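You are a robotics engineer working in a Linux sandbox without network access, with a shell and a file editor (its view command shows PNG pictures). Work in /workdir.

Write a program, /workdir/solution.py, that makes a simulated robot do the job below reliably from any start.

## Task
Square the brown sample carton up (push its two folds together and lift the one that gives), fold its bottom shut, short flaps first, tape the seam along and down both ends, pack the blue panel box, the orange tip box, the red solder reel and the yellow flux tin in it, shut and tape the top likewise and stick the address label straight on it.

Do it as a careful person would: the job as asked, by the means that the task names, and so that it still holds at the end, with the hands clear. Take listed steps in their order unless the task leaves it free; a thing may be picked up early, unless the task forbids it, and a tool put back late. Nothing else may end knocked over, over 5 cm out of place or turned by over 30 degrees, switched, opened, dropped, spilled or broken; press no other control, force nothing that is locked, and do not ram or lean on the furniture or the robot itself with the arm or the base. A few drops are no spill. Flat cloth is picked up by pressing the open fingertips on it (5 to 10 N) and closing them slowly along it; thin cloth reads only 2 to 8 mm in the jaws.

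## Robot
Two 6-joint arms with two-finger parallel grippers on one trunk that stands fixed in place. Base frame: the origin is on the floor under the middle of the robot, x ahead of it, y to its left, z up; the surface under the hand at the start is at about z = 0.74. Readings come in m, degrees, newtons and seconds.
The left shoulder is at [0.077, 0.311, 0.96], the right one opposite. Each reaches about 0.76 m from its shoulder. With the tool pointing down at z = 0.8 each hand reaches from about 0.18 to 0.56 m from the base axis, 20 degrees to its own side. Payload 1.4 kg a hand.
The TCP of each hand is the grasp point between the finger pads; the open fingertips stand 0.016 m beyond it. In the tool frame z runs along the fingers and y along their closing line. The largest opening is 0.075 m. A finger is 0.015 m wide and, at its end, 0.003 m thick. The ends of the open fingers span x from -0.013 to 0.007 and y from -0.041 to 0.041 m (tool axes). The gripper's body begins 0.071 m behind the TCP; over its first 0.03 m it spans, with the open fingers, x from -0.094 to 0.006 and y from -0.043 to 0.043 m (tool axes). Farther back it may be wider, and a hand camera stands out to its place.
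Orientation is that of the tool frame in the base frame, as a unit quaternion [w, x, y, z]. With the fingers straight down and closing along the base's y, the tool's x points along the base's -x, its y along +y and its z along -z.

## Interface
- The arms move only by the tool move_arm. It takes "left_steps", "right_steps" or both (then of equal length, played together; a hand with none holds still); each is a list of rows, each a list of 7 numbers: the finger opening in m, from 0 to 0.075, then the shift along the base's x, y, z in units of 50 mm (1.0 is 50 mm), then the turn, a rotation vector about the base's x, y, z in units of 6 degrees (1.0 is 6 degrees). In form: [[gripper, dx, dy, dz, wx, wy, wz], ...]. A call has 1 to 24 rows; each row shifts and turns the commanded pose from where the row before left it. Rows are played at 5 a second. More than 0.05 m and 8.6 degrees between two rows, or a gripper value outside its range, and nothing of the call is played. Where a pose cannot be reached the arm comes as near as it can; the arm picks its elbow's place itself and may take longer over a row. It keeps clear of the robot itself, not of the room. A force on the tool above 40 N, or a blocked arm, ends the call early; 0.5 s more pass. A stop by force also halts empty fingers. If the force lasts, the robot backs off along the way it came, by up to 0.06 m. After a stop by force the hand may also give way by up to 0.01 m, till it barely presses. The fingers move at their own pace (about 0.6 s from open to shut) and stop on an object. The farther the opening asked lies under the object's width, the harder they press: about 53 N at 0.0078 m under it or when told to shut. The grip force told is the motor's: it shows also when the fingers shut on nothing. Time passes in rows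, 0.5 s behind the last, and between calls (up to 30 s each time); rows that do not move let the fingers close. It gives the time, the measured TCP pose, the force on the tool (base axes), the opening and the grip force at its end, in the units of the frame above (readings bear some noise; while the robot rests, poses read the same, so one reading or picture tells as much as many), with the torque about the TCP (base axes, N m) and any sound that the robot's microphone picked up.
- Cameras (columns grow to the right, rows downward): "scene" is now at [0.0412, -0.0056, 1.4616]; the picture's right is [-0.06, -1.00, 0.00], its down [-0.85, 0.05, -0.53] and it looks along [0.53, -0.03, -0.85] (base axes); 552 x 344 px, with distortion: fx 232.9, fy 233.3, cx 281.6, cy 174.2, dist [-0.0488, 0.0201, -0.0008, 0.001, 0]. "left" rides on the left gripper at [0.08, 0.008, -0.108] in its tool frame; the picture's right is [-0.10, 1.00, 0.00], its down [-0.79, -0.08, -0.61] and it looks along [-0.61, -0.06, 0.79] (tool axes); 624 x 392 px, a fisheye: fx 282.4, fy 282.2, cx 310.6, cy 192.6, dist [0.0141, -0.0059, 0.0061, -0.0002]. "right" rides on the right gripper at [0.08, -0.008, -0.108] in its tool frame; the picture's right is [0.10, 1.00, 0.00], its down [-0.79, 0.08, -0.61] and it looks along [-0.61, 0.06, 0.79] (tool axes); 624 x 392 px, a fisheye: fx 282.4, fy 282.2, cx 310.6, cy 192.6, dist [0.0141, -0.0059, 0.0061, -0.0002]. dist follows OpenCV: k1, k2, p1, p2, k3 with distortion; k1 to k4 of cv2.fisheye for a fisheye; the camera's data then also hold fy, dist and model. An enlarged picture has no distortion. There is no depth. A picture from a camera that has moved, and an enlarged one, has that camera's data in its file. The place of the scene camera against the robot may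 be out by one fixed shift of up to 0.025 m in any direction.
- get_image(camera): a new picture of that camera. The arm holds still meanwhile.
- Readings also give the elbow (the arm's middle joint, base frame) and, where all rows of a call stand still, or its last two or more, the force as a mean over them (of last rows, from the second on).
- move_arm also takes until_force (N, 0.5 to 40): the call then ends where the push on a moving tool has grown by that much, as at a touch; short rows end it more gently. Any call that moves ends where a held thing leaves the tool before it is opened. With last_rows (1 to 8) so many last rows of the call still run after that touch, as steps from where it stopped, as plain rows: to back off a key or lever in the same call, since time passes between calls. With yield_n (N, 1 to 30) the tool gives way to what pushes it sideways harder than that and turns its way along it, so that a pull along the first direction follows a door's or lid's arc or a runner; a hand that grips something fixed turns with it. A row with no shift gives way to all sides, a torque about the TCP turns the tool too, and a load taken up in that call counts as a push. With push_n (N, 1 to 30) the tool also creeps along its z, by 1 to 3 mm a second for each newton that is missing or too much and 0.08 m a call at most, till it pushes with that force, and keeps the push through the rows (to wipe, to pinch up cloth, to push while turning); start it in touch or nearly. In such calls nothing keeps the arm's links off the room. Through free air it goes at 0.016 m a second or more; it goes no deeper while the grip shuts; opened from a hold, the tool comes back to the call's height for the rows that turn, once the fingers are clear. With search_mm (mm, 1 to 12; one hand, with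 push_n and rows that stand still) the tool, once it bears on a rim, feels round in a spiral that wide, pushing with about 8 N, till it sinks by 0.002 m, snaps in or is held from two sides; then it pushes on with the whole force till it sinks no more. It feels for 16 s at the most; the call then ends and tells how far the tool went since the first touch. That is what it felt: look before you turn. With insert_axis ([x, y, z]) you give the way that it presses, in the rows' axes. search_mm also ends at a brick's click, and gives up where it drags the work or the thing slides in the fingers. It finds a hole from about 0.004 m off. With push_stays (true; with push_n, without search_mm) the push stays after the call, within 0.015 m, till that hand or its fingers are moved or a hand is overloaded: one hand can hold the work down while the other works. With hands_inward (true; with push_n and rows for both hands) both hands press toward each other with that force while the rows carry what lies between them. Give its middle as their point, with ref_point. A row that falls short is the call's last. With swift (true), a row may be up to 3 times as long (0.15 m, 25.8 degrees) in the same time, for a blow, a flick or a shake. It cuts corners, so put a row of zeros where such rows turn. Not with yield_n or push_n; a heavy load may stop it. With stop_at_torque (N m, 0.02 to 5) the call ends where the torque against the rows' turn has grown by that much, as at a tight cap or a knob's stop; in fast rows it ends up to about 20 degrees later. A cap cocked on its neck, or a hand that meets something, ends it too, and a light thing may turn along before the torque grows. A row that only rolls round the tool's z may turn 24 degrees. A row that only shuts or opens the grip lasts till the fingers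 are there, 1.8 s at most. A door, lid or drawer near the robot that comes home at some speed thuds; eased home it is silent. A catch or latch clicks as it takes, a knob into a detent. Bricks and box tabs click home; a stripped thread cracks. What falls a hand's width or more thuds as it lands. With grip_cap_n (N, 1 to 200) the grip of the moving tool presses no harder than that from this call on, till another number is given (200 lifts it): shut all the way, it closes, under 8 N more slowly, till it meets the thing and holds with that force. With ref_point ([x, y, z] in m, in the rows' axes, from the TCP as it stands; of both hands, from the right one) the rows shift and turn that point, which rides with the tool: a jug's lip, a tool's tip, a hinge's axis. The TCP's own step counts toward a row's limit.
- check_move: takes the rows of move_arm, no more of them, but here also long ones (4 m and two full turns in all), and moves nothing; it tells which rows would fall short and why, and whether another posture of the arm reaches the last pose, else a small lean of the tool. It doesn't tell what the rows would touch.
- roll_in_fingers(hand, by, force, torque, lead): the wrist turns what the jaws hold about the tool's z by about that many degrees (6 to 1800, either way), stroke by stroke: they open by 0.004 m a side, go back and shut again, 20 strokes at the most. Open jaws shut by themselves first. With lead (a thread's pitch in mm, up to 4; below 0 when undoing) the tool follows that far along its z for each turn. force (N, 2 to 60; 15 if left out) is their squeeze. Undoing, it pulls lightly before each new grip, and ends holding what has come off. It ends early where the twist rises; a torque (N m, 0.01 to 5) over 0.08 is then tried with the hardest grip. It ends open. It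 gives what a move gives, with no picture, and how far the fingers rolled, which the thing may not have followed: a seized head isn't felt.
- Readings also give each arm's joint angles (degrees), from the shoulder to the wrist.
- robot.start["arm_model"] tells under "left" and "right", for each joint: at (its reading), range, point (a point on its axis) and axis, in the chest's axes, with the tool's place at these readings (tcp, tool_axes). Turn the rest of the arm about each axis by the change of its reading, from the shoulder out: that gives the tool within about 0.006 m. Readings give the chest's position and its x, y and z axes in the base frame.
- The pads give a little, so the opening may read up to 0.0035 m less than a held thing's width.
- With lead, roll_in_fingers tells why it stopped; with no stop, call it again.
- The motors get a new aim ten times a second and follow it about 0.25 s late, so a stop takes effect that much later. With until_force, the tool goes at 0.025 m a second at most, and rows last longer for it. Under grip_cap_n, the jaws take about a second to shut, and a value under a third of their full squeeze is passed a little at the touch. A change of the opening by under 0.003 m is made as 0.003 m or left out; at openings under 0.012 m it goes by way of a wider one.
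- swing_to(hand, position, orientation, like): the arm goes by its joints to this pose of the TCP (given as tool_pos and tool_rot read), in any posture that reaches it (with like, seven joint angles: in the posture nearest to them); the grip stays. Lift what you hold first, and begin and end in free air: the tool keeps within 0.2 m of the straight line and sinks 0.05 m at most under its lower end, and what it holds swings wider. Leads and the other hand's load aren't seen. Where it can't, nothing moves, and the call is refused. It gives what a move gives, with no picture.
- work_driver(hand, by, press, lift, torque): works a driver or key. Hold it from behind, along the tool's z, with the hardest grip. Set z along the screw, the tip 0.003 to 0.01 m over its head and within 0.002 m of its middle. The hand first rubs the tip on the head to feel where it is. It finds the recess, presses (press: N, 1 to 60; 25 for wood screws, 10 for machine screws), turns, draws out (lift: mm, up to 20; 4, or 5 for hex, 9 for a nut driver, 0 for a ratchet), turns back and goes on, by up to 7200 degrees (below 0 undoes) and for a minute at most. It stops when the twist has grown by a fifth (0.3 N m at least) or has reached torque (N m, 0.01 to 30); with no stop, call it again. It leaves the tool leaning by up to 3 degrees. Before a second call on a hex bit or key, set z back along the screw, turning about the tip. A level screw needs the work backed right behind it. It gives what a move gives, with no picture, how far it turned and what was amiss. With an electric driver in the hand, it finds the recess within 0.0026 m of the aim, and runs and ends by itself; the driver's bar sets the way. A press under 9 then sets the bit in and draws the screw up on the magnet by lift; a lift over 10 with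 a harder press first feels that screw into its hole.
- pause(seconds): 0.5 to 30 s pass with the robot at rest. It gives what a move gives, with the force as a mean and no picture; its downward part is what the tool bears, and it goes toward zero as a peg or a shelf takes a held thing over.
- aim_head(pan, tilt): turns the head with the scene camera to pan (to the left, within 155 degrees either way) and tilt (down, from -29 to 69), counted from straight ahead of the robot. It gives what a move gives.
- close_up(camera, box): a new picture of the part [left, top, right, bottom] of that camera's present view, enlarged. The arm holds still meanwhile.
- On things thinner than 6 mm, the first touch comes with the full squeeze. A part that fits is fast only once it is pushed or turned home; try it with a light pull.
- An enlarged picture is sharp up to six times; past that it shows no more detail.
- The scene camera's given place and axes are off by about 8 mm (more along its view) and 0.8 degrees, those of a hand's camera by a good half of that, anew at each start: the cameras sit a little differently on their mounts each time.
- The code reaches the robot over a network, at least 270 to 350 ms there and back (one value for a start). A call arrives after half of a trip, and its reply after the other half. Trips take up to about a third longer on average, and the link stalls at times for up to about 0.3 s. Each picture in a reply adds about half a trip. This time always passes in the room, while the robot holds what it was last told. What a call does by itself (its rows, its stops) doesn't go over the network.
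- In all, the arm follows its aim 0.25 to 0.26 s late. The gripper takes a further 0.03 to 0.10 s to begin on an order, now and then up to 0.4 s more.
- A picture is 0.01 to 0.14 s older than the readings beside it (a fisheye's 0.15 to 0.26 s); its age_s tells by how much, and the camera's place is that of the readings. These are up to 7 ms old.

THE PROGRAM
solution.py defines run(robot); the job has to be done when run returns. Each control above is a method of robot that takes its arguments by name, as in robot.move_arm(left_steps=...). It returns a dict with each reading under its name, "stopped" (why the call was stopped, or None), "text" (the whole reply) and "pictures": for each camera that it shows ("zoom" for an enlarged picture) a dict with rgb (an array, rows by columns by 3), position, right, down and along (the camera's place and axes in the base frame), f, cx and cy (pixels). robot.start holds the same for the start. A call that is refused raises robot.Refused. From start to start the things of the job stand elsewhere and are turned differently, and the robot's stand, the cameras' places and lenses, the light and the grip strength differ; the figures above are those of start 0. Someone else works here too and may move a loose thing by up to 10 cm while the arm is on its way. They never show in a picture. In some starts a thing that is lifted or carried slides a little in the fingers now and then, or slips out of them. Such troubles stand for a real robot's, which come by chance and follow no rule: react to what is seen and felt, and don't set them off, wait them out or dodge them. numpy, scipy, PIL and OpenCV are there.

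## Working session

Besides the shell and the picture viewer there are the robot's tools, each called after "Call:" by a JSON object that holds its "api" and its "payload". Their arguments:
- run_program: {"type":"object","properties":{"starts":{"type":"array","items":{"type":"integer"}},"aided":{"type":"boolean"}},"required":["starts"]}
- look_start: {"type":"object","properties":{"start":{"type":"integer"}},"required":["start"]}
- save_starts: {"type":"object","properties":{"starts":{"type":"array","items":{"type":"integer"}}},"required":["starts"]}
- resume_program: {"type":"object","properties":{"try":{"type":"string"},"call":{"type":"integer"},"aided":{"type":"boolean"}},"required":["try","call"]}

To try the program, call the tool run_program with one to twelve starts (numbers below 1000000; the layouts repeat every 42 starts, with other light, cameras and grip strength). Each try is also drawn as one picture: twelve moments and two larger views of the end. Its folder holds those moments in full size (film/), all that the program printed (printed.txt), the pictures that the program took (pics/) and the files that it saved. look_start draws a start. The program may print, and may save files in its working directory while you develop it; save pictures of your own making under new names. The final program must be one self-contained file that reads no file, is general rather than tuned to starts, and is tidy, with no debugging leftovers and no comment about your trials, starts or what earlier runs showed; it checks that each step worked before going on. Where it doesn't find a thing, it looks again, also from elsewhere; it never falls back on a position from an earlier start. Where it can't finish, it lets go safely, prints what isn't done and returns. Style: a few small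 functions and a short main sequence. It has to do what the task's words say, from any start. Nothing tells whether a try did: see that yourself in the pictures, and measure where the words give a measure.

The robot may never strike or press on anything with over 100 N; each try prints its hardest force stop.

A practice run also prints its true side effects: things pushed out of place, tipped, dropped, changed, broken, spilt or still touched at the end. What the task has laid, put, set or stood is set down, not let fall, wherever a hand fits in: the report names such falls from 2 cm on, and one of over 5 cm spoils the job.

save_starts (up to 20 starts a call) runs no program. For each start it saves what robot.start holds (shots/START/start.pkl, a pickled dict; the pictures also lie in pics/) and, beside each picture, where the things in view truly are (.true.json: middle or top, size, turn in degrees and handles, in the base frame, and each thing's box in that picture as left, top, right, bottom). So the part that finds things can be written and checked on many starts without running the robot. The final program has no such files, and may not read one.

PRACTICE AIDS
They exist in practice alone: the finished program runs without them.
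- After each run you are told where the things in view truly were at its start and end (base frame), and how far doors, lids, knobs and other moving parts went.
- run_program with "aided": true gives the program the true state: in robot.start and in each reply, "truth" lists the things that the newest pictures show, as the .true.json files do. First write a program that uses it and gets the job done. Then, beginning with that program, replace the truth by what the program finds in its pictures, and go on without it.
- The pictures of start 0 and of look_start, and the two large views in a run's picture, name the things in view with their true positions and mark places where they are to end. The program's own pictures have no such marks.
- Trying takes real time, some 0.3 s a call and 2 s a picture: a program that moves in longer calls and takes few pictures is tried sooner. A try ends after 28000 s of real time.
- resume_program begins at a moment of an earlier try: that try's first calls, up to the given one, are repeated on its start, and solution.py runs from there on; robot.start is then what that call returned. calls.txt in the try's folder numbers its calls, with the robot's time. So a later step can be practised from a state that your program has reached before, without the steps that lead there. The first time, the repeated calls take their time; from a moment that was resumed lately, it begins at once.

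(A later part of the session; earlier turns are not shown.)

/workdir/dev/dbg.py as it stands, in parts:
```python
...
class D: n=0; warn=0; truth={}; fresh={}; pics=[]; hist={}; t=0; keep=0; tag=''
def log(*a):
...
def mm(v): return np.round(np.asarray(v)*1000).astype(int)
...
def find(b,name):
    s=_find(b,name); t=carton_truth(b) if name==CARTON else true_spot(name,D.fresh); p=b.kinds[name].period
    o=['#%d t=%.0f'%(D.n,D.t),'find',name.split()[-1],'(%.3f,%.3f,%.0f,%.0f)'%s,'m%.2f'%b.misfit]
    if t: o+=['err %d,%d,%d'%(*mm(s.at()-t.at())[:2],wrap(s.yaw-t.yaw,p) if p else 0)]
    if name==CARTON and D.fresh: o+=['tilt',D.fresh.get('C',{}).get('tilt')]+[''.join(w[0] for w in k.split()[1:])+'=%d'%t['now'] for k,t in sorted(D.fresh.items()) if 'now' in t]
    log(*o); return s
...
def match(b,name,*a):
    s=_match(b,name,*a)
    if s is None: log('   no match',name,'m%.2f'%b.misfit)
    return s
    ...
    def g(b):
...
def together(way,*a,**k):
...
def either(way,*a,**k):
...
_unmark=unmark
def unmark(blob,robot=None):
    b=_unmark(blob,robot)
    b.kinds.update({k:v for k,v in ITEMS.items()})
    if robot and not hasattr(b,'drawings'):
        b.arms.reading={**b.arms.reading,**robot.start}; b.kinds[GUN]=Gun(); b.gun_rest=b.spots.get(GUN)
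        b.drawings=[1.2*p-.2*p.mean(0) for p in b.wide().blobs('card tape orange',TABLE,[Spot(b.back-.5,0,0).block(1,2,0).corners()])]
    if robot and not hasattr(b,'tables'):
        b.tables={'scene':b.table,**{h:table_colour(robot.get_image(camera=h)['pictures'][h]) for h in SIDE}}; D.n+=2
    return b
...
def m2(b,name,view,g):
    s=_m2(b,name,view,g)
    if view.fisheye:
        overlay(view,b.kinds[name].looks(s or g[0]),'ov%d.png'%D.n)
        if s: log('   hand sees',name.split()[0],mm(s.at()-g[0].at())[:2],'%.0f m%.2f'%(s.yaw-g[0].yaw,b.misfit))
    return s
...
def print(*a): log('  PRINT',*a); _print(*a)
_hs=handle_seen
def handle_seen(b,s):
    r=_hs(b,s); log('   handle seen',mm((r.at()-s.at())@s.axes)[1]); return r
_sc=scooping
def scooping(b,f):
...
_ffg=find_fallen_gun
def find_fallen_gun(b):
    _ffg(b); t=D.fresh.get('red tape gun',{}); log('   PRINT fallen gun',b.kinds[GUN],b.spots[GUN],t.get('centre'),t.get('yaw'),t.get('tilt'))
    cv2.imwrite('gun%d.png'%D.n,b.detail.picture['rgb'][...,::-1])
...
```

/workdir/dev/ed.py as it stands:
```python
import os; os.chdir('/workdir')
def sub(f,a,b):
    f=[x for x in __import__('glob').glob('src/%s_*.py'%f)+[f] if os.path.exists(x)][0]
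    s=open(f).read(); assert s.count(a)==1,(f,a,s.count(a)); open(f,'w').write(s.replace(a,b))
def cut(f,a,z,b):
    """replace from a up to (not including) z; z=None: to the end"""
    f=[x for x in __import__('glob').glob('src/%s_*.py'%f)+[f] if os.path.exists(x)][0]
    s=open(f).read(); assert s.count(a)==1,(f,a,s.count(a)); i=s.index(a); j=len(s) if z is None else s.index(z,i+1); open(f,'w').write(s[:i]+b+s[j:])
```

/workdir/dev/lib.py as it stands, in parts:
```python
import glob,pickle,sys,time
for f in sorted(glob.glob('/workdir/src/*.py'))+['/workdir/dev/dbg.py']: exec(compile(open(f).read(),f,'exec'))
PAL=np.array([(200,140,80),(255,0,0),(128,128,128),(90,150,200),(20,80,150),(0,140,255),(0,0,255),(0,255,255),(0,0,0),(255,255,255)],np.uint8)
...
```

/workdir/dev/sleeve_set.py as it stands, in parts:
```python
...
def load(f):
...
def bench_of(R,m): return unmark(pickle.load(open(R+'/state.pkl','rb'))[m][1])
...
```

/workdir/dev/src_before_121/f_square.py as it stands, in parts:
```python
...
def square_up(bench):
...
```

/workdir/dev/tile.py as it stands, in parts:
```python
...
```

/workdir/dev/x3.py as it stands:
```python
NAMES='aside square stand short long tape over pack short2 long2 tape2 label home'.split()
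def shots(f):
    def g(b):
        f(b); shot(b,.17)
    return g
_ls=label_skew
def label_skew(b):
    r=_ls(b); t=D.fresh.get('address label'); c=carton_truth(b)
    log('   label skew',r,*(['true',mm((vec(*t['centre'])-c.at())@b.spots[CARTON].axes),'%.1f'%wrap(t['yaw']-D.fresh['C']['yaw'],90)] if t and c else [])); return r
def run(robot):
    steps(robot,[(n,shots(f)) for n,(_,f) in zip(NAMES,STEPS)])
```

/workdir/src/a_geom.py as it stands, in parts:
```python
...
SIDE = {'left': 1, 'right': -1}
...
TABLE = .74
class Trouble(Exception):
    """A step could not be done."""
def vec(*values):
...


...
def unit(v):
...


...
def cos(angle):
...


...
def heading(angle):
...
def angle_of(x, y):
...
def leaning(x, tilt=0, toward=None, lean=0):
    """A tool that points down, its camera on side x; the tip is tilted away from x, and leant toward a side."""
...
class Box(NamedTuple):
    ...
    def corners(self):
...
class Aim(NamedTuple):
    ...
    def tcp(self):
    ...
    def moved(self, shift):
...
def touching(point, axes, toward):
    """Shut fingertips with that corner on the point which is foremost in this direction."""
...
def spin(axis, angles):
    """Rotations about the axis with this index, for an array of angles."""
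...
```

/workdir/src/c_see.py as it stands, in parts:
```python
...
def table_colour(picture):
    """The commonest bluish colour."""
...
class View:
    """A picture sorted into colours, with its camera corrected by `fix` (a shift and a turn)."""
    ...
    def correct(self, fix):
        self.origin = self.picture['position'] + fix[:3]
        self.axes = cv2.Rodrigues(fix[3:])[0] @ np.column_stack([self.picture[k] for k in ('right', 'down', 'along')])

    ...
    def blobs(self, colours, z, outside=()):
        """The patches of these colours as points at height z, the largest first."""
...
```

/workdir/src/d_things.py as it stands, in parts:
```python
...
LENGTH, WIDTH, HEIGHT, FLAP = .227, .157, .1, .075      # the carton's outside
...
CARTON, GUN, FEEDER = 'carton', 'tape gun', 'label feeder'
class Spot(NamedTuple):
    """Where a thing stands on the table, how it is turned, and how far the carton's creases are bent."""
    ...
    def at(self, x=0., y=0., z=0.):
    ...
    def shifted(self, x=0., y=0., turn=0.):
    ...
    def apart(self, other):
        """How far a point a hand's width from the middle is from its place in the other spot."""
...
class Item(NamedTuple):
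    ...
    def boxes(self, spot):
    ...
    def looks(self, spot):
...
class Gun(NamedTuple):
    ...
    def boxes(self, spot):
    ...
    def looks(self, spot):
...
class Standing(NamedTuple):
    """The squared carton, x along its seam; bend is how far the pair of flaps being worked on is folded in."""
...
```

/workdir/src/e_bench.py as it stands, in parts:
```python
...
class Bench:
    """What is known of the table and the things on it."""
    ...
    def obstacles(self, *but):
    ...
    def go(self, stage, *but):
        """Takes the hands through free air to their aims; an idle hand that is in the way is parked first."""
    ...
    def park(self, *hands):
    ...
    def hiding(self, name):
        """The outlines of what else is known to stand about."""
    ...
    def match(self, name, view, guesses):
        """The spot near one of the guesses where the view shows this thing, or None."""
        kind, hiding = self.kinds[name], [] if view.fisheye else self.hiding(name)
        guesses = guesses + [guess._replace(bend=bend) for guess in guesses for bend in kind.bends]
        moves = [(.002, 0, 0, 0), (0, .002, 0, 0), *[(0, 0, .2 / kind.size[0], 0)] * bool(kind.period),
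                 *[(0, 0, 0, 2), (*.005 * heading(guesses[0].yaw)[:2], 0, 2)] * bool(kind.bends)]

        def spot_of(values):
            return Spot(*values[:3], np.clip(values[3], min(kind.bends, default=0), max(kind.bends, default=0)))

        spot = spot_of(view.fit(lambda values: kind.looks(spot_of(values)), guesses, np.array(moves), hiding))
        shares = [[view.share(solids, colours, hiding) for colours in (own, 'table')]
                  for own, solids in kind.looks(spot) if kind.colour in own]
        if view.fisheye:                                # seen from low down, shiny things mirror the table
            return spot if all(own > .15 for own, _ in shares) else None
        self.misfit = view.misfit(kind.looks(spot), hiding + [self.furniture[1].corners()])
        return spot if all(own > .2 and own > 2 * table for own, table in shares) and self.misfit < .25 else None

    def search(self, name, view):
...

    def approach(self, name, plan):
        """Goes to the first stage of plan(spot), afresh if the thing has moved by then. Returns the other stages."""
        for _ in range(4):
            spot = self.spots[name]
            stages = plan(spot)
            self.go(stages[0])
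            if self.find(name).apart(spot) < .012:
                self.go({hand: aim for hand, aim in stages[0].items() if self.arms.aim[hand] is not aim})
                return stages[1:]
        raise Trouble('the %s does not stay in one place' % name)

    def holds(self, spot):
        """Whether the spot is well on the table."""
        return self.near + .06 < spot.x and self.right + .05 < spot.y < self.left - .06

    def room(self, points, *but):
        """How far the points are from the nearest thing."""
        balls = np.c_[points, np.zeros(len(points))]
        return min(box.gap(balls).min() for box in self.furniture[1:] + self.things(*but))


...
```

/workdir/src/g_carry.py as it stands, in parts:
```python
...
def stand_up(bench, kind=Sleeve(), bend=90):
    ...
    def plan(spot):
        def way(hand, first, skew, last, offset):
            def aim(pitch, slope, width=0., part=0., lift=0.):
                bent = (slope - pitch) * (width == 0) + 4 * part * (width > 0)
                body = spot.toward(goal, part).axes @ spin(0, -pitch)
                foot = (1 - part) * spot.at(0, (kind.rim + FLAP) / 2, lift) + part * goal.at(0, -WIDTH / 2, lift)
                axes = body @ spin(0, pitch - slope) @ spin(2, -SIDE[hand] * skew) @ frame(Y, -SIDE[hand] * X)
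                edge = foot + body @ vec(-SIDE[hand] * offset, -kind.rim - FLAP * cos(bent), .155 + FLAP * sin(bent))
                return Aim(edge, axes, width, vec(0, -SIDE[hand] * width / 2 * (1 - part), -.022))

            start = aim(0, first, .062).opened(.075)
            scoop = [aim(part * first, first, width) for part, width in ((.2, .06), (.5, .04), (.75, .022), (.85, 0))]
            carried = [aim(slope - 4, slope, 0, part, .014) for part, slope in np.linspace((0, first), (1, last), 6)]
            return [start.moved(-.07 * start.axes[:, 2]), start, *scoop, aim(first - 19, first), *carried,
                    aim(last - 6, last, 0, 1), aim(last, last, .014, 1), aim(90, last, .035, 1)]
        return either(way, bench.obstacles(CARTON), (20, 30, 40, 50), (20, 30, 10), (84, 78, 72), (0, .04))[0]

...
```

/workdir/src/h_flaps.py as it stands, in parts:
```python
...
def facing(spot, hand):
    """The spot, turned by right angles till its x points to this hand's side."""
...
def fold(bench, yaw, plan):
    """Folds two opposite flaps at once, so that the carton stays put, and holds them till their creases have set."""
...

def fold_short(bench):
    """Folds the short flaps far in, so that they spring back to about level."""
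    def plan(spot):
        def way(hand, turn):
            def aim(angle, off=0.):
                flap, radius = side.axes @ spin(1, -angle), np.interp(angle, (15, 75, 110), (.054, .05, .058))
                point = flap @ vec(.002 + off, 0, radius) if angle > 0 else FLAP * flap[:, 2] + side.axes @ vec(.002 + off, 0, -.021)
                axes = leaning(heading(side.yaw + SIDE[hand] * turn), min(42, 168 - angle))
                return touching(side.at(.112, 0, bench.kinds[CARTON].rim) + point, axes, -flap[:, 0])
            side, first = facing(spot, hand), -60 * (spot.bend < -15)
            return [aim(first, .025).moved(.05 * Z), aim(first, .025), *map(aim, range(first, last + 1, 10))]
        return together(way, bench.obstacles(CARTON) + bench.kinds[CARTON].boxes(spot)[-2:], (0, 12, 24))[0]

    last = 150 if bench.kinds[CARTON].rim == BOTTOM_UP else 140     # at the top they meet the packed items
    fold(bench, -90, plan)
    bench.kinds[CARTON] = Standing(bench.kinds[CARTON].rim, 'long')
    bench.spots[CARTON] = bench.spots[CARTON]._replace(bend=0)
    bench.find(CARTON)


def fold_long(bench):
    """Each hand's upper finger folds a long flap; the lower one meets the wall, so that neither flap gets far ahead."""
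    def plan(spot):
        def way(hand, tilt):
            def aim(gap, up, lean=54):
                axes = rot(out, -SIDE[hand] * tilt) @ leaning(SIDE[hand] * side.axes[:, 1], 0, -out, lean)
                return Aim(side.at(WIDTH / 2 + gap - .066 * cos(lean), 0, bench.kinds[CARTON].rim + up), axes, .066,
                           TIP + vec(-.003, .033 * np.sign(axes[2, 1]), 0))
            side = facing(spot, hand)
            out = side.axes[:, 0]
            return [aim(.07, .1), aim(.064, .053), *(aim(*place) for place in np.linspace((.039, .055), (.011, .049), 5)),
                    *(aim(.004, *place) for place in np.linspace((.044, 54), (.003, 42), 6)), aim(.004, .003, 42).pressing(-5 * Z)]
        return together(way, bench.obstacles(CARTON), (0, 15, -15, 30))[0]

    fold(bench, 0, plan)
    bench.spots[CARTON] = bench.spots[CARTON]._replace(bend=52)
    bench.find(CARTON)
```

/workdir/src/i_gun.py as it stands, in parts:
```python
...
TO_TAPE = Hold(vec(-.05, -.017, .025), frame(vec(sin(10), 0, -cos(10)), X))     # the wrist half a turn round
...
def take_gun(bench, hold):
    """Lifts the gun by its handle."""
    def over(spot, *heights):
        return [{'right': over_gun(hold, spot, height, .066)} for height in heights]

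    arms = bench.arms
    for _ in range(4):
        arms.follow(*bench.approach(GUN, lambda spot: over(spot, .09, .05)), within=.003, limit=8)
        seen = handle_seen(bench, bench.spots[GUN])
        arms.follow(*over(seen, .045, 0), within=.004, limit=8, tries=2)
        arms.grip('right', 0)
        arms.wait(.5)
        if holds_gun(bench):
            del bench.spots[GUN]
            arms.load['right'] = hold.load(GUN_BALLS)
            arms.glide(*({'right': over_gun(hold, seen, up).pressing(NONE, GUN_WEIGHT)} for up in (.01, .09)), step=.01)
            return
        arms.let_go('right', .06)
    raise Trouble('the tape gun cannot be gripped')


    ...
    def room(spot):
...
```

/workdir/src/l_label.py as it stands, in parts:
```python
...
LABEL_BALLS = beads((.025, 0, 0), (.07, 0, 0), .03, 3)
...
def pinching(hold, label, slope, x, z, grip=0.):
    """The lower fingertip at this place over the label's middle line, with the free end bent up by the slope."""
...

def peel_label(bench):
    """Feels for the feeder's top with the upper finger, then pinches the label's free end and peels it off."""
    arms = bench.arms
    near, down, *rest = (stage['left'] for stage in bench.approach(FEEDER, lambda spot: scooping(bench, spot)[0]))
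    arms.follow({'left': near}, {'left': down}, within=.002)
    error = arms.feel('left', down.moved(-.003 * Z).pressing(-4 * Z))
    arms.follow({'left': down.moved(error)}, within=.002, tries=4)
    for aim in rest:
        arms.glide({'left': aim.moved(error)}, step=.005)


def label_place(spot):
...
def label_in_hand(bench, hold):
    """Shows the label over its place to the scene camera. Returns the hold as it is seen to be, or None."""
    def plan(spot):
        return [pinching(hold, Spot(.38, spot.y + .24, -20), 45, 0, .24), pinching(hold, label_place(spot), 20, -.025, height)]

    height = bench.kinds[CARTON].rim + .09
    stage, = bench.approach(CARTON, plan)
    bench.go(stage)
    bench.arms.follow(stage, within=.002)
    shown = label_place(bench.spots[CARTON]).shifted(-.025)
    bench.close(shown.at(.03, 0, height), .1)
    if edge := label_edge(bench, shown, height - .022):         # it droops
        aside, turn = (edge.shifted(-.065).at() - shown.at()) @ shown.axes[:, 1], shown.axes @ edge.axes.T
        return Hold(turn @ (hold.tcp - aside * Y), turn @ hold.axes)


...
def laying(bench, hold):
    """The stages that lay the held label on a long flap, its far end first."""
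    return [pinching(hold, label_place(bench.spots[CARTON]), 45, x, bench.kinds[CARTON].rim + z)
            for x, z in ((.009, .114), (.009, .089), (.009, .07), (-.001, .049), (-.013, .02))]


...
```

```bash
cd /workdir && cat > /tmp/h.py <<'EOF'
exec(open('/workdir/dev/sleeve_set.py').read())
import glob
for R in sorted(glob.glob('/workdir/runs/125_*'))+['/workdir/runs/127_start12']:
    fs=sorted(glob.glob(R+'/pics/*right.png'),key=lambda f:int(f.split('/')[-1].split('_')[0])); tab=table_colour(load(sorted(glob.glob(R.replace('127','125')+'/pics/00*right.png'))[1])); o=[]
    for f in fs[2:]:
        p=load(f); v=View(p,tab)
        Mt=np.array([[.10,1,0],[-.79,.08,-.61],[-.61,.06,.79]]).T; u,_,w=np.linalg.svd(Mt); Mt=u@w
        A=np.array([p['right'],p['down'],p['along']]).T@Mt.T; tcp=vec(*p['position'])-A@vec(.08,-.008,-.108)
        if abs(tcp[2]-TABLE-.075)>.008: continue
        fx=unit(A[:,0]*vec(1,1,0)); F=np.array([fx,np.cross(Z,fx),Z]).T
        for b in v.blobs('red',TABLE+.055):
            q=(b-tcp)@F; lo,hi=np.percentile(q[:,:2],(.5,99.5),axis=0)
            if 0<lo[0]<.09 and len(q)>1500 and abs(hi[1]+lo[1]-.05)<.06: o.append('%s:%d,%d(%d)'%(f[-13:-10],lo[0]*1000-53,(lo[1]+hi[1])*500-24,len(q)/1000))
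    print(R[-11:],*o)
EOF
python3 /tmp/h.py; cat src/j_tape.py
```

```text
/125_start1 281:-6,-5(10) 388:-9,-4(11) 781:-4,-2(10) 881:-5,-4(10)
125_start10
125_start11 251:3,-4(7) 360:4,-5(7) 746:4,-3(7) 860:4,-3(7)
125_start12 458:-33,-2(13) 474:-31,0(12) 489:-27,6(11) 505:-23,9(12)
125_start13 258:2,4(7) 362:1,3(8) 738:2,3(7) 842:1,3(8)
/125_start2
/125_start3 280:7,0(5) 384:6,0(6) 779:5,0(6) 894:6,0(6)
/125_start4 266:-11,-1(11) 371:-8,0(10) 772:-10,-1(11) 889:-9,-1(10)
/125_start5 345:-15,-12(13) 463:-15,-12(13) 881:-14,-12(13) 999:-13,-11(12)
/125_start9 308:3,-8(7) 413:4,-9(7) 783:5,-10(7) 882:4,-8(7)
127_start12 483:-27,6(12) 499:-25,8(12)


# ---------------------------------------------------------------- taping

def on_top(bench, spot, x=0., y=0., z=0.):
    return spot.at(x, y, bench.kinds[CARTON].rim + .0035 + z)


def holding_shut(bench, spot):
    """The left fingers, astride the seam toward its left end, close both long flaps and hold them down."""
    def way(hand, tilt):
        def aim(angle):
            width = min(.075, 2 * (.0765 - .056 * sin(angle) + .003 * cos(angle)))
            return Aim(on_top(bench, spot, -.075, 0, .056 * cos(angle)), leaning(-spot.axes[:, 0], tilt), width, TIP + .006 * X)
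        return [aim(45).moved(.06 * Z), aim(45).moved(.01 * Z),
                *(aim(angle).pressing(NONE, -5 * Z) for angle in (55, 65, 75, 85)), aim(90).pressing(-12 * Z)]
    return either(way, bench.obstacles(CARTON), (42, 34, 26), hands=['left'])[0]


def rolling(bench, spot, x, z, push=NONE):
    """The gun upright, its roller at this place over the seam."""
    axes = spot.axes @ np.column_stack([-Z, X, -Y])
    return TO_TAPE.aim(on_top(bench, spot, x, 0, z), axes, ROLLER).pressing(spot.axes @ push, GUN_WEIGHT)


def roller_error(bench):
    """The level shift from where the scene camera sees the held gun's roller to where the arm reads it."""
    arms = bench.arms
    roller, axes = arms.point('right', arms.aim['right'].at), arms.pose('right')[1] @ TO_TAPE.axes.T
    view, parts = bench.close(roller + .04 * Z, .12), Gun().looks(Spot(0, 0, 0))

    def looks(values):
        turned = rot(roller - view.origin, values[2]) @ axes
        return [(colours, [roller - vec(*values[:2], 0) + (solid - TABLE * Z - ROLLER) @ turned.T for solid in solids])
                for colours, solids in parts]

    guesses = list(product(np.linspace(-.03, .03, 5), np.linspace(-.03, .03, 5), [0]))
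    values = view.fit(looks, guesses, np.array([(.002, 0, 0), (0, .002, 0), (0, 0, 1), (0, .002, 1), (0, .002, -1)]))
    if norm(values[:2]) > .045:
        raise Trouble('the tape gun has shifted in the hand')
    return vec(*values[:2], 0)


def roll_tape(bench, spot):
    """Rolls tape up the right end wall and along the seam to past its middle."""
    arms, error = bench.arms, np.zeros(3)

    def roll(x, z, push=NONE):
        if not holds_gun(bench):
            raise Trouble('the tape gun slipped out')
        aim = rolling(bench, spot, x, z, push).moved(error)
        if push.any():
            felt = arms.feel('right', aim)
            error[:] += felt
            if felt[2] < -.014:
                raise Trouble('the roller slid off the carton')
        elif not arms.follow({'right': aim}, within=.003, limit=9, tries=4):
            raise Trouble('the tape gun was stopped')

    roll(.175, -.015)
    error += roller_error(bench)
    for press in (6, 8, 9):
        roll(.15, -.055)
        arms.sounds = ''
        for part in (.3, .6):
            roll(.126, -.055, -part * press * X)
        for z in (-.055, -.055, -.045, -.035, -.025, -.015, -.008):
            roll(.126, z, -press * X)
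        roll(.126, -.008, -X)
        if 'rip' in arms.sounds:
            break
    else:
        raise Trouble('the tape does not stick')
    roll(.128, .022)
    roll(.095, .022)
    for press in (2, 4):
        roll(.095, .0125, -press * Z)
    for x in np.linspace(.095, .012, 6):
        roll(x, .0125, -6 * Z)
    with suppress(Trouble):                             # the left hand may be in the way
        for x in (-.005, -.022):
            roll(x, .0125, -6 * Z)


def lay_strip(bench):
    """One strip of tape while the left hand holds the flaps shut; whether the gun rolled all the way."""
    arms, rolled = bench.arms, False
    bring(bench, -40)
    bench.park('left')
    take_gun(bench, TO_TAPE)
    try:
        bench.approach(CARTON, lambda spot: [{'right': rolling(bench, spot, .18, .03)}])
        if not holds_gun(bench):
            raise Trouble('the tape gun slipped out')
        arms.follow(*bench.approach(CARTON, lambda spot: holding_shut(bench, spot)), limit=12, tries=2)
        bench.spots[CARTON] = bench.spots[CARTON]._replace(bend=90)
        if bench.find(CARTON).bend < 75:
            arms.grip('left', .075)
            raise Trouble('the long flaps do not close')
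        roll_tape(bench, bench.spots[CARTON])
        rolled = True
    except Trouble as trouble:
        print('Taping once more, as %s.' % trouble)
    here = arms.aim['right']._replace(point=arms.point('right', arms.aim['right'].at), push=NONE)
    arms.lead['right'] = np.zeros(6)
    arms.glide(*({'right': here.moved(up * Z + .007 * bench.spots[CARTON].axes[:, 0])} for up in (.04, .135)))   # parts the tape
    arms.withdraw('left')
    put_gun(bench, TO_TAPE, bench.gun_rest)
    move_gun(bench, bench.gun_rest)
    bench.park()
    bench.find(CARTON)
    return rolled


def taped(bench):
    """Whether the seam differs in hue from the card beside it, all along its +x half."""
    spot = bench.spots[CARTON]
    view = bench.close_on(CARTON, spot)
    for x in np.linspace(0, .1, 6):
        card, *tape = (view.hue_at([on_top(bench, spot, x, y) for y in places]) for places in ((-.05, .05), [-.011], [.011]))
        if min(norm(hue - card) for hue in tape) < .1:
            return False
    return True


def tape_seam(bench):
    """Two strips, each from an end wall to past the middle."""
    for turn in (0, -180):
        bench.spots[CARTON] = bench.spots[CARTON].shifted(turn=turn)
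        for _ in range(4):
            if lay_strip(bench) and taped(bench):
                break
            if bench.spots[CARTON].bend < 75:
                fold_long(bench)
        else:
            raise Trouble('the seam is not taped')
```

```bash
cd /workdir && cat src/f_square.py; sed -n '/^class Spot/,/^class Item/p' src/d_things.py
```

```text
# ---------------------------------------------------------------- squaring the carton up

SLIDE = (37, 100), (0, .1)


def flat_room(bench, spot):
    """How far the flat carton would lie from the nearest thing."""
    grid = np.array(list(product(np.linspace(-.186, .186, 13), np.linspace(-.123, .123, 9), [.01])))
    return bench.room(spot.at() + grid @ spot.axes.T, CARTON)


def at_fold(hand, spot, angle, lean, tilt):
    """The left fingertips at the foot of the opening carton, or the right ones astride its upper right edge.

    The carton slides to the right as it opens, to leave room for its walls to lean over.
    """
    spot = spot.shifted(np.interp(angle, *SLIDE) - np.interp(spot.bend, *SLIDE))
    inward, away = SIDE[hand] * spot.axes[:, 0], spot.axes[:, 1]
    camera = unit(inward * np.sign(tilt) * np.interp(angle, (16, 50), (.14, 0)) - away)     # the lowest corner leads
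    if hand == 'left':
        axes = leaning(camera, tilt, inward, np.interp(angle, (16, 50, 75, 112), (max(lean, 23), 23, 27, 52)))
        return touching(spot.at(-.111, -.01, np.interp(angle, (16, 37, 75), (0, .005, .008))), axes, -Z)
    axes = leaning(camera, tilt, inward, np.interp(angle, (9, 37), (lean, 14)))
    width = np.interp(angle, (37, 87), (.06, .028))
    return Aim(spot.at(.112 + .153 * cos(angle), -.01, .002 + .153 * sin(angle)), axes, width,
               TIP + vec(.007 * np.sign(tilt), -width / 2, 0))


def at_folds(bench, spot):
    """The easiest way for both hands to open the carton; it begins just beside the folds."""
    def way(hand, *style):
        beside = at_fold(hand, spot, spot.bend, *style).moved(-SIDE[hand] * .013 * spot.axes[:, 0])
        angles = (75, 100, 112) if hand == 'left' else (75, 110, 135)
        return [aim.moved(.004 * Z) for aim in (beside, *(at_fold(hand, spot, angle, *style) for angle in angles))]
    return together(way, bench.obstacles(CARTON), (34, 24, 14), (12, -12, 24, 36))


def place_to_open(bench):
    """The spot near the flat carton's own that leaves most room for it and the hands."""
    spot = bench.spots[CARTON]
    spots = [Spot(x, y, yaw) for x in np.arange(max(.3, bench.near + .1), .53, .02)
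             for y in np.arange(-.12, .13, .015) for yaw in range(-115, -59, 10)]

    def score(goal):
        halfway = flat_room(bench, spot.toward(goal, .5))
        on_table = min(goal.at(.2)[0], goal.at(-.2)[0]) - bench.near - .06
        return min(flat_room(bench, goal) / .02, 1) + min(halfway / .04, 0) + min(on_table / .02, 0) - (
            goal.apart(spot) + 1.5 * abs(goal.x - .41) + ((goal.yaw + 83) / 45) ** 2)

    spots = sorted([spot] * int(abs(spot.yaw + 85) < 30) + spots, key=score)[-120:]
    return max(spots, key=lambda goal: score(goal) + 2 * min(at_folds(bench, goal.shifted(-.075))[1], .6) + .1 * (goal is spot))


def drag_flat(bench, goal):
    """Two fingertips press on the flat carton and slide it toward the goal."""
    def plan(spot):
        end = spot.toward(goal, min(1, 60 / (abs(goal.yaw - spot.yaw) + 1)))
        across = heading(-90 - (end.yaw - spot.yaw) / 2 - spot.yaw)[:2] * vec(.11, .08)
        ahead = heading(-spot.yaw)[:2] * np.clip(.36 - spot.x, 0, .09)

        def way(hand, tilt, turn):
            axes = leaning(heading(180 - SIDE[hand] * turn), tilt)
            place = np.clip(ahead - SIDE[hand] * across, (-.16, -.1), (.16, .1))
            aims = [touching(spot.toward(end, part).at(*place, .008), axes, -Z) for part in (0, .33, .67, 1)]
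            pull = unit(aims[-1].point - aims[0].point + 1e-6)
            return [aims[0].moved(.05 * Z), aims[0].pressing(-5 * Z), *(aim.pressing(2 * pull - 5 * Z) for aim in aims[1:]),
                    aims[-1].moved(.05 * Z)]
        return together(way, bench.obstacles(CARTON), (10, 25), (20, 50, 80))[0]

    spot = bench.spots[CARTON]
    bench.arms.stroke(*bench.approach(CARTON, plan))
    bench.spots[CARTON] = spot.toward(goal, min(1, 60 / (abs(goal.yaw - spot.yaw) + 1)))
    bench.find(CARTON)


def lay_out(bench):
    """Brings the flat carton, its print to the right, to where it can be opened."""
    if isinstance(bench.kinds[CARTON], Tube):
        bench.kinds[CARTON], bench.spots[CARTON] = Flat(), bench.spots[CARTON].shifted(.075)._replace(bend=0)
    spot = bench.find(CARTON)
    plain = [bench.detail.share([spot.shifted(turn=turn).box((.04, .17), (-.025, .025), (.007, .008)).corners()], 'card')
             for turn in (0, 180)]
    if plain[0] > plain[1]:
        bench.spots[CARTON] = spot._replace(yaw=wrap(spot.yaw + 270) - 90)
    for _ in range(6):
        goal = place_to_open(bench)
        if goal.apart(bench.spots[CARTON]) < .012:
            break
        drag_flat(bench, goal)
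    bench.kinds[CARTON], bench.spots[CARTON] = Tube(), bench.spots[CARTON].shifted(-.075)


def feel_folds(bench, higher):
    """Puts the fingertips on the folds, and returns a function that gives their aims as the carton opens.

    A flat carton gives only if it is pushed right at its creases, so their height is taken from the table by touch.
    """
    def plan(spot):
        stages, _, chosen = at_folds(bench, spot._replace(bend=spot.bend * (spot.bend > 18)))
        styles.update(chosen)
        return [{hand: aim.moved(height * Z) for hand, aim in stages[0].items()} for height in (.06, .01, -.013)]

    def stage(angle, part=1.):
        """The right hand presses along the wall that it lifts, and the left one bears that."""
        press = part * np.interp(angle, (10, 25, 50, 75, 100), (18, 13, 9, 5.5, 4))
        lift = part * np.interp(angle, (0, 55), (0, 4.5))
        push, drag = spot.axes @ vec(cos(angle), 0, sin(angle)) * -press, spot.axes @ vec(-sin(angle), 0, cos(angle)) * lift
        left, right = (at_fold(hand, spot, angle, *styles[hand]).moved(rises[hand] * Z) for hand in SIDE)
        return {'left': left.pressing(NONE, -push - drag),
                'right': right.pressing(push, drag)}

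    arms, styles = bench.arms, {}
    near, down = bench.approach(CARTON, plan)
    arms.follow(near, within=.003)
    arms.glide(down, step=.004)
    spot = bench.spots[CARTON]
    spot = bench.spots[CARTON] = spot.shifted(-.013)._replace(bend=spot.bend if spot.bend > 18 else 2)
    along = spot.axes[:, 0]
    rises = {hand: arms.point(hand, down[hand].at)[2] - TABLE + rise for hand, rise in zip(SIDE, higher)}
    if spot.bend > 2:
        rises['right'] = -.006
    tips = stage(spot.bend, 0)
    arms.follow({'left': tips['left']}, within=.0015, tries=1 + 3 * (higher[0] > 0))
    arms.follow({'right': tips['right'].moved(.026 * along)}, within=.0015, tries=4)
    arms.glide({'right': tips['right'].moved(-.008 * along)}, step=.004)
    return stage


def open_out(bench, higher):
    """Pushes the folds together, lifts the right one, and holds it past square till the creases have set."""
    def slack(angle, part=1.):
        """Goes on to this angle, and tells how much farther apart the fingertips are than they should be."""
        tips = stage(angle, part)
        if angle < 40:
            arms.glide(tips, step=.005)
        else:
            arms.follow(tips, within=.008, tries=2, step=.006)
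        read = [arms.point(hand, aim.at) for hand, aim in tips.items()]
        return norm(read[0] - read[1]) - norm(tips['left'].point - tips['right'].point)

    def gives():
        if slack(spot.bend, .35) < -.032 or (held := slack(spot.bend, .65)) < -.04:
            return False
        return all(-.03 < slack(angle) - held < .011 + .025 * (angle > 40) for angle in
                   (5, 9, 16, 25, 37, 50, 63, 75, 87, 100, 112) if angle > spot.bend)

    arms, stage = bench.arms, feel_folds(bench, higher)
    spot = bench.spots[CARTON]
    if gives():
        spot = bench.spots[CARTON] = spot.shifted(SLIDE[1][1] - np.interp(spot.bend, *SLIDE))._replace(bend=112)
        arms.glide({'left': arms.aim['left'].pressing(NONE).moved(spot.axes @ vec(-.06, 0, .045))})
        bench.park('left')
        for angle in (120, 127, 131):
            arms.follow({'right': stage(angle)['right']}, within=.008, limit=5, tries=2, step=.008)
        arms.wait(30)
        for angle in (124, 112, 100, 90, 84):
            arms.follow({'right': stage(angle, 0)['right']}, tries=1, step=.008)
    arms.glide({hand: arms.aim[hand].pressing(NONE) for hand in SIDE}, step=.008)
    for hand in 'right', 'left':
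        arms.glide({hand: arms.aim[hand].moved(spot.axes @ vec(-SIDE[hand] * .015, 0, .05))})
    bench.find(CARTON)


def square_up(bench):
    for higher in (0, 0), (.0045, -.0015), (0, -.002), (0, .002), (.0025, 0), (.0065, -.003), (0, .003), (0, 0):
        if bench.spots[CARTON].bend < 18:
            lay_out(bench)
        open_out(bench, higher)
        if bench.spots[CARTON].bend > 72:
            return
    raise Trouble('the carton does not open')
class Spot(NamedTuple):
    """Where a thing stands on the table, how it is turned, and how far the carton's creases are bent."""
    x: float
    y: float
    yaw: float
    bend: float = 0.

    @property
    def axes(self):
        return spin(2, self.yaw)

    def at(self, x=0., y=0., z=0.):
        return vec(self.x, self.y, TABLE) + self.axes @ vec(x, y, z)

    def shifted(self, x=0., y=0., turn=0.):
        return Spot(*self.at(x, y)[:2], self.yaw + turn, self.bend)

    def toward(self, other, part):
        return Spot(*(vec(*self) + part * (vec(*other) - self)))

    def apart(self, other):
        """How far a point a hand's width from the middle is from its place in the other spot."""
        return norm(self.at() - other.at()) + .1 * abs(np.radians(self.yaw - other.yaw))

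    def box(self, x, y, z):
        """The box over these three ranges of the thing's own axes."""
        low, high = np.transpose([x, y, z])
        return Box(self.at(*(low + high) / 2), (high - low) / 2, self.axes)

    def block(self, length, width, height):
        return self.box((-length / 2, length / 2), (-width / 2, width / 2), (0, height))

    def drum(self, radius, heights, x=0., y=0.):
        rim = spin(2, np.arange(0, 360, 20))[..., 0] * radius
        return np.vstack([self.at(x, y, z) + rim for z in heights])


class Item(NamedTuple):
```

```bash
cd /workdir && rm -rf dev/src_before_128 && cp -r src dev/src_before_128 && cat > /tmp/e.py <<'EOF'
exec(open('/workdir/dev/ed.py').read())
sub('e','''        self.misfit = view.misfit(kind.looks(spot), hiding + [self.furniture[1].corners()])
        return spot if all(own > .2 and own > 2 * table for own, table in shares) and self.misfit < .25 else None
''','''        return spot if all(own > .2 and own > 2 * table for own, table in shares) and self.misfit(name, spot) < .25 else None

    def misfit(self, name, spot):
        """How badly the last enlarged view agrees with the thing's standing at this spot."""
        return self.detail.misfit(self.kinds[name].looks(spot), self.hiding(name) + [self.furniture[1].corners()])
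''')
cut('e','    def approach(self','    def room(self','''    def stayed(self, name, spot):
        """Whether the thing is still at the spot, as far as the hands let that be seen."""
        seen = self.find(name)
        if .012 < seen.apart(spot) < .4 * self.kinds[name].size[0] and self.misfit(name, spot) < self.misfit(name, seen) + .01:
            self.spots[name] = spot
        return self.spots[name].apart(spot) <= .012

    def approach(self, name, plan):
        """Goes to the first stage of plan(spot), afresh if the thing has moved by then. Returns the other stages."""
        for _ in range(4):
            spot = self.spots[name]
            stages = plan(spot)
            self.go(stages[0])
            if self.stayed(name, spot):
                self.go({hand: aim for hand, aim in stages[0].items() if self.arms.aim[hand] is not aim})
                return stages[1:]
        raise Trouble('the %s does not stay in one place' % name)

''')
cut('i','def handle_seen','def find_fallen_gun','''def gun_seen(bench, spot, hold):
    """The spot, shifted to where the right hand's camera sees the handle and, if it rides over it, the hub's edge."""
    view = bench.from_hand('right')
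    (x, y, _), (on_hub, aside, _) = (((np.vstack([spot.at(), *view.blobs('red', TABLE + z)]) - spot.at()) @ spot.axes).T
                                     for z in (.04, .055))
    handle = y[(abs(x + .06) < .025) & (abs(y + .017) < .045)] + .017
    shift = np.median(handle) if len(handle) > 100 else 0
    hub = on_hub[(abs(on_hub) < .07) & (abs(aside - shift - .014) < .008)] - .003
    return spot.shifted(np.percentile(hub, 1) if hold is TO_TAPE and len(hub) > 100 else 0, shift)


''')
sub('i',"handle_seen(bench, bench.spots[GUN])","gun_seen(bench, bench.spots[GUN], hold)")
sub('g','''                foot = (1 - part) * spot.at(0, (kind.rim + FLAP) / 2, lift) + part''','''                foot = (1 - part) * spot.at(lean, (kind.rim + FLAP) / 2, lift) + part''')
sub('g','''        return either(way, bench.obstacles(CARTON), (20, 30, 40, 50), (20, 30, 10)''','''        lean = .153 * cos(spot.bend) * (bend == 90)
        return either(way, bench.obstacles(CARTON), (20, 30, 40, 50), (20, 30, 10)''')
sub('g','''    for _ in range(4):
        bench.park()
        stages = bench.approach(CARTON, plan)''','''    for _ in range(4):
        bench.park()
        if isinstance(bench.kinds[CARTON], Tube) and bench.spots[CARTON].bend < 72:
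            square_up(bench)
            bench.park()
        stages = bench.approach(CARTON, plan)''')
cut('h','def fold_short','def fold_long','''def fold_short(bench):
    """Folds the short flaps far in, so that they spring back to about level.

    The empty sleeve would slide toward the flap that gives first. So the left hand backs it till the right flap is level.
    """
    def plan(spot):
        def way(hand, turn):
            def aim(angle, off=0.):
                flap, radius = side.axes @ spin(1, -angle), np.interp(angle, (15, 75, 110), (.054, .05, .058))
                point = flap @ vec(.002 + off, 0, radius) if angle > 0 else FLAP * flap[:, 2] + side.axes @ vec(.002 + off, 0, -.021)
                axes = leaning(heading(side.yaw + SIDE[hand] * turn), min(42, 168 - angle))
                return touching(side.at(.112, 0, unfolded.rim) + point, axes, -flap[:, 0])
            side, first = facing(spot, hand), -60 * (spot.bend < -15)
            near, level = aim(first, .025), list(map(aim, range(first, 91, 10)))
            if empty and hand == 'left':
                low = [aim(0, off).moved(-.046 * Z) for off in (.025, 0)]
                level = low + [low[1]] * 9 + [low[0], near] + level
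            elif empty:
                level = [near] + level + [level[-1]] * 12
            return [near.moved(.05 * Z), near, *level, *map(aim, range(100, 151 if empty else 141, 10))]
        return together(way, bench.obstacles(CARTON) + unfolded.boxes(spot)[-2:], (0, 12, 24))[0]

    unfolded = bench.kinds[CARTON]
    empty = isinstance(unfolded, Sleeve)
    for _ in range(3):
        fold(bench, -90, plan)
        spot = bench.spots[CARTON]
        bench.kinds[CARTON], bench.spots[CARTON] = Standing(unfolded.rim, 'long'), spot._replace(bend=0)
        with suppress(Trouble):
            if bench.misfit(CARTON, bench.find(CARTON)) < .1:
                return
        bench.kinds[CARTON], bench.spots[CARTON] = unfolded, bench.spots[CARTON]._replace(bend=90 * empty)
        bench.find(CARTON)
    raise Trouble('the short flaps do not stay folded')


''')
p='/workdir/dev/dbg.py'
sub(p,"'m%.2f'%b.misfit]","'m%.2f'%b.misfit(name,s)]")
sub(p,"log('   no match',name,'m%.2f'%b.misfit)","log('   no match',name)")
sub(p,"'%.0f m%.2f'%(s.yaw-g[0].yaw,b.misfit)","'%.0f'%(s.yaw-g[0].yaw)")
cut(p,'_hs=handle_seen','_sc=scooping','''_hs=gun_seen
def gun_seen(b,s,h):
    r=_hs(b,s,h); log('   handle seen',mm((r.at()-s.at())@s.axes)[:2]); return r
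_stay=Bench.stayed
def stayed(b,n,s):
    r=_stay(b,n,s)
    if b.spots[n] is s: log('   PRINT kept old spot',n,'%.3f'%b.misfit(n,s))
    elif not r: log('   moved',n,mm(b.spots[n].apart(s)),'%.3f'%b.misfit(n,s))
    return r
Bench.stayed=stayed
''')
sub(p,"    b=_unmark(blob,robot)\n","    b=_unmark(blob,robot); b.__dict__.pop('misfit',0)\n")
EOF
python3 /tmp/e.py; grep -n "holds(" src/*.py; grep -n "\.match(" src/*.py; dev/mk dev/dbg.py dev/x3.py; cat > /tmp/t.py <<'EOF'
exec(open('/workdir/dev/sleeve_set.py').read())
R='/workdir/runs/125_start10'; b=bench_of(R,'square'); b.detail=View(load(R+'/pics/163_zoom.png'),b.tables['scene'],b.fix)
print(b.misfit(CARTON,b.spots[CARTON]),b.misfit(CARTON,Spot(0.442,-0.133,-85,111)),b.spots[CARTON].apart(Spot(0.442,-0.133,-85,111)))
import glob
class B:
    def from_hand(s,h): return s.v
for R in ['/workdir/runs/125_start%d'%i for i in (12,5,3,9)]:
    fs=sorted(glob.glob(R+'/pics/*right.png'),key=lambda f:int(f.split('/')[-1].split('_')[0])); tab=table_colour(load(fs[1])); o=[]
    for f in fs[2:]:
        p=load(f); B.v=View(p,tab)
        Mt=np.array([[.10,1,0],[-.79,.08,-.61],[-.61,.06,.79]]).T; u,_,w=np.linalg.svd(Mt); Mt=u@w
        A=np.array([p['right'],p['down'],p['along']]).T@Mt.T; tcp=vec(*p['position'])-A@vec(.08,-.008,-.108)
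        if abs(tcp[2]-TABLE-.075)>.005 or tcp[1]>-.4: continue
        s=Spot(*tcp[:2],angle_of(*A[:2,0])).shifted(.05,.017); r=_hs(B(),s,TO_TAPE); o.append((f[-13:-10],*mm((r.at()-s.at())@s.axes)[:2].tolist()))
    print(o)
EOF
python3 /tmp/t.py; grep -h -B1 "== short2" runs/125_*/log.txt | grep find | awk '{print $6}' | tr '\n' ' '
```

```text
src/k_pack.py:38:        return ease(end) - shift @ outward(hand, spot.at()) - 2 * norm(shift) - 9 * (room < .005 or not bench.holds(end))
src/e_bench.py:134:        return self.match(name, view, guesses) if guesses else None
src/e_bench.py:143:            yield self.match(name, self.close_on(name, self.spots[name]), [self.spots[name]])
src/g_carry.py:138:            spot = arms.glide(stage, step=.005) and bench.match(CARTON, bench.close_on(CARTON, spot), [spot])
src/i_gun.py:42:                if spot := guesses and bench.match(GUN, view, guesses):
src/k_pack.py:70:        seen = bench.match(name, bench.from_hand(hand), [spot])
23:26:24
0.004767360212868177 0.002886002886002886 0.04827735287832481
[('458', -34, -8), ('474', -32, -6), ('489', -28, 1), ('505', -24, 3)]
[('345', -15, -9), ('463', -15, -9), ('881', -14, -9), ('999', -13, -8), ('137', 0, 3)]
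[('280', 8, 2), ('384', 7, 3), ('779', 6, 1), ('894', 7, 3), ('024', 0, 0)]
[('308', 4, -10), ('413', 4, -11), ('783', 6, -9), ('882', 5, -10), ('010', 0, -4)]
m0.01 m0.02 m0.02 m0.01 m0.02 m0.02 m0.01 
```

```bash
cd /workdir && cat > /tmp/e.py <<'EOF'
exec(open('/workdir/dev/ed.py').read())
sub('e','''    def room(self''','''    def holds(self, spot):
        """Whether the spot is well on the table."""
        return self.near + .06 < spot.x and self.right + .05 < spot.y < self.left - .06

    def room(self''')
EOF
python3 /tmp/e.py; grep -B4 -A3 -E "! (543|872)" runs/125_start11/log.txt | cut -c1-130; grep -B3 -A6 -E "! (626)" runs/125_start5/log.txt | cut -c1-130;  python3 dev/tile.py view/t.png 4 315 runs/125_start{13,11,1,5}/label*.png $(for s in 13 11 1 5; do ls runs/125_start$s/shot*.png | sort -V | tail -2 | head -1; done)
```

```text
#520 t=1055 find carton (0.421,-0.015,-89,-42) m0.02 err -2,2,0 tilt 90 bbf=90 btf=0 bw=92 fbf=90 ftf=0 ltf=-43 rbf=89 rtf=-45 rw=
   in carton yellow True [-75  20  22] yaw 39 tilt 0
#538 t=1085 find box (0.637,-0.518,-128,0) m0.00 err -7,3,0
#540 t=1090 find box (0.637,-0.518,-128,0) m0.00 err -7,3,0
  ! 543 move_arm ['stopped in row 16 (right hand): the force on the tool passed its limit at 40 N']
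#545 t=1099 find box (0.627,-0.510,-126,0) m0.00 err -1,0,0
#548 t=1104 find box (0.626,-0.509,-126,0) m0.00 err -2,1,0
#552 t=1114 find box (0.603,-0.494,-125,0) m0.00 err -6,3,0
--
#865 t=1712 find feeder (0.480,0.286,-90,0) m0.13 err -1,1,0
   scoop 1.00 slope 55 [ 0. -1.  1.  0.]
   scoop 1.00 slope 55 [ 0. -1.  1.  0.]
#869 t=1723 find feeder (0.480,0.286,-90,0) m0.14 err -1,1,1
  ! 872 move_arm ['stopped in row 5 (left hand): the force on the tool passed its limit at 40 N']
#885 t=1749 find carton (0.429,-0.022,-42,86) m0.01 err -4,0,0 tilt 90 btf=90 fbf=90 ftf=90 lbf=89 ltf=89 lw=89 rtf=89
   label skew in hand (np.float64(2.7), np.int64(2)) [0.401, -0.031, 0.912] 5.0 23
  ! 901 move_arm ["left hand out of reach: row 1 (row 1: the arm can't take that pose from this posture; short by 0.0 m and 4.0 de
   in carton red True [ 71 -26  24] yaw 14 tilt 0
#616 t=1231 find tin (0.414,-0.438,-90,0) m0.00 err 2,-3,0
   hand sees yellow [ 15 -11] 0 m0.00
  ! 626 move_arm ['stopped in row 6 (right hand): the held thing left the tool']
#630 t=1257 find carton (0.388,-0.095,-88,-12) m0.03 err 1,12,0 tilt 90 bbf=89 btf=0 bw=92 fbf=89 ftf=0 ltf=-7 rbf=89 rtf=-21 rw=8
   in carton yellow False [387 -16  15] yaw -20 tilt 0
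   no match yellow flux tin m0.00
#643 t=1276 find tin (0.389,-0.488,-90,0) m0.00 err 2,-5,0
   hand sees yellow [ 14 -15] 0 m0.00
#654 t=1299 find carton (0.388,-0.095,-88,-12) m0.03 err 1,12,0 tilt 90 bbf=89 btf=0 bw=92 fbf=89 ftf=0 ltf=-7 rbf=89 rtf=-21 rw=8
```

View /workdir/view/t.png

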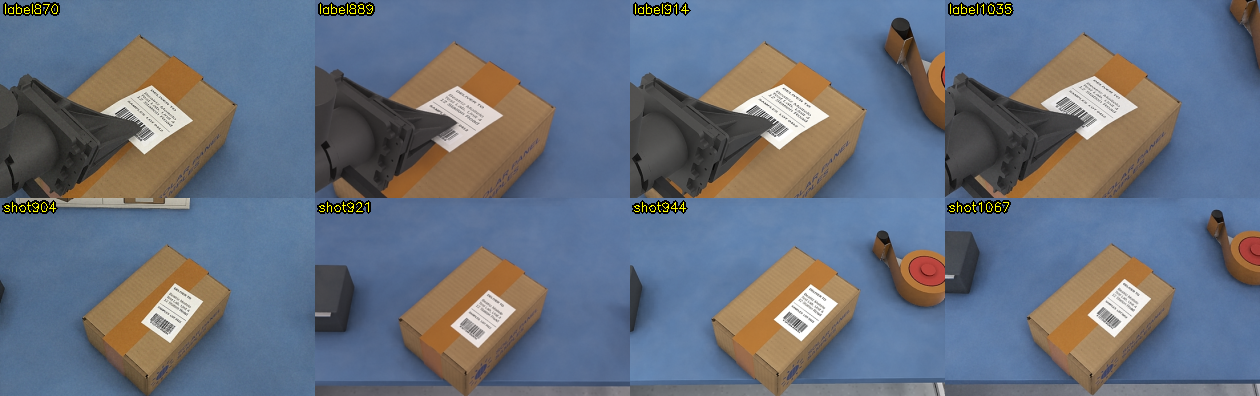

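```bash
cd /workdir && cat > /tmp/e.py <<'EOF'
exec(open('/workdir/dev/ed.py').read())
sub('l','''    """The stages that lay the held label on a long flap, its far end first."""
    return [pinching(hold, label_place(bench.spots[CARTON]), 45, x, bench.kinds[CARTON].rim + z)
            for x, z in ((.009, .114), (.009, .089), (.009, .07), (-.001, .049), (-.013, .02))]''',
'''    """The stages that lay the held label on a long flap. Its far end touches first, and flatly, so as not to slew."""
    return [pinching(hold, label_place(bench.spots[CARTON]), slope, x, bench.kinds[CARTON].rim + z)
            for slope, x, z in ((20, -.012, .075), (20, -.012, .055), (20, -.012, .04), (22, -.013, .028), (45, -.016, .02))]''')
sub('l','''        aside, turn = (edge.shifted(-.065).at() - shown.at()) @ shown.axes[:, 1], shown.axes @ edge.axes.T
''','''        turn = spin(2, .6 * (shown.yaw - edge.yaw))             # part of the skew that is seen is only a tilt
        aside = (edge.at() - shown.at() - .065 * turn.T @ shown.axes[:, 0]) @ shown.axes[:, 1]
''')
sub('l','''        peel_label(bench)
        bench.arms.load['left'] = hold.load(LABEL_BALLS)
''','''        with suppress(Trouble):
            peel_label(bench)
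        bench.arms.load['left'] = hold.load(LABEL_BALLS)
''')
EOF
python3 /tmp/e.py; dev/mk dev/dbg.py dev/x3.py
```

```text
23:27:44
```

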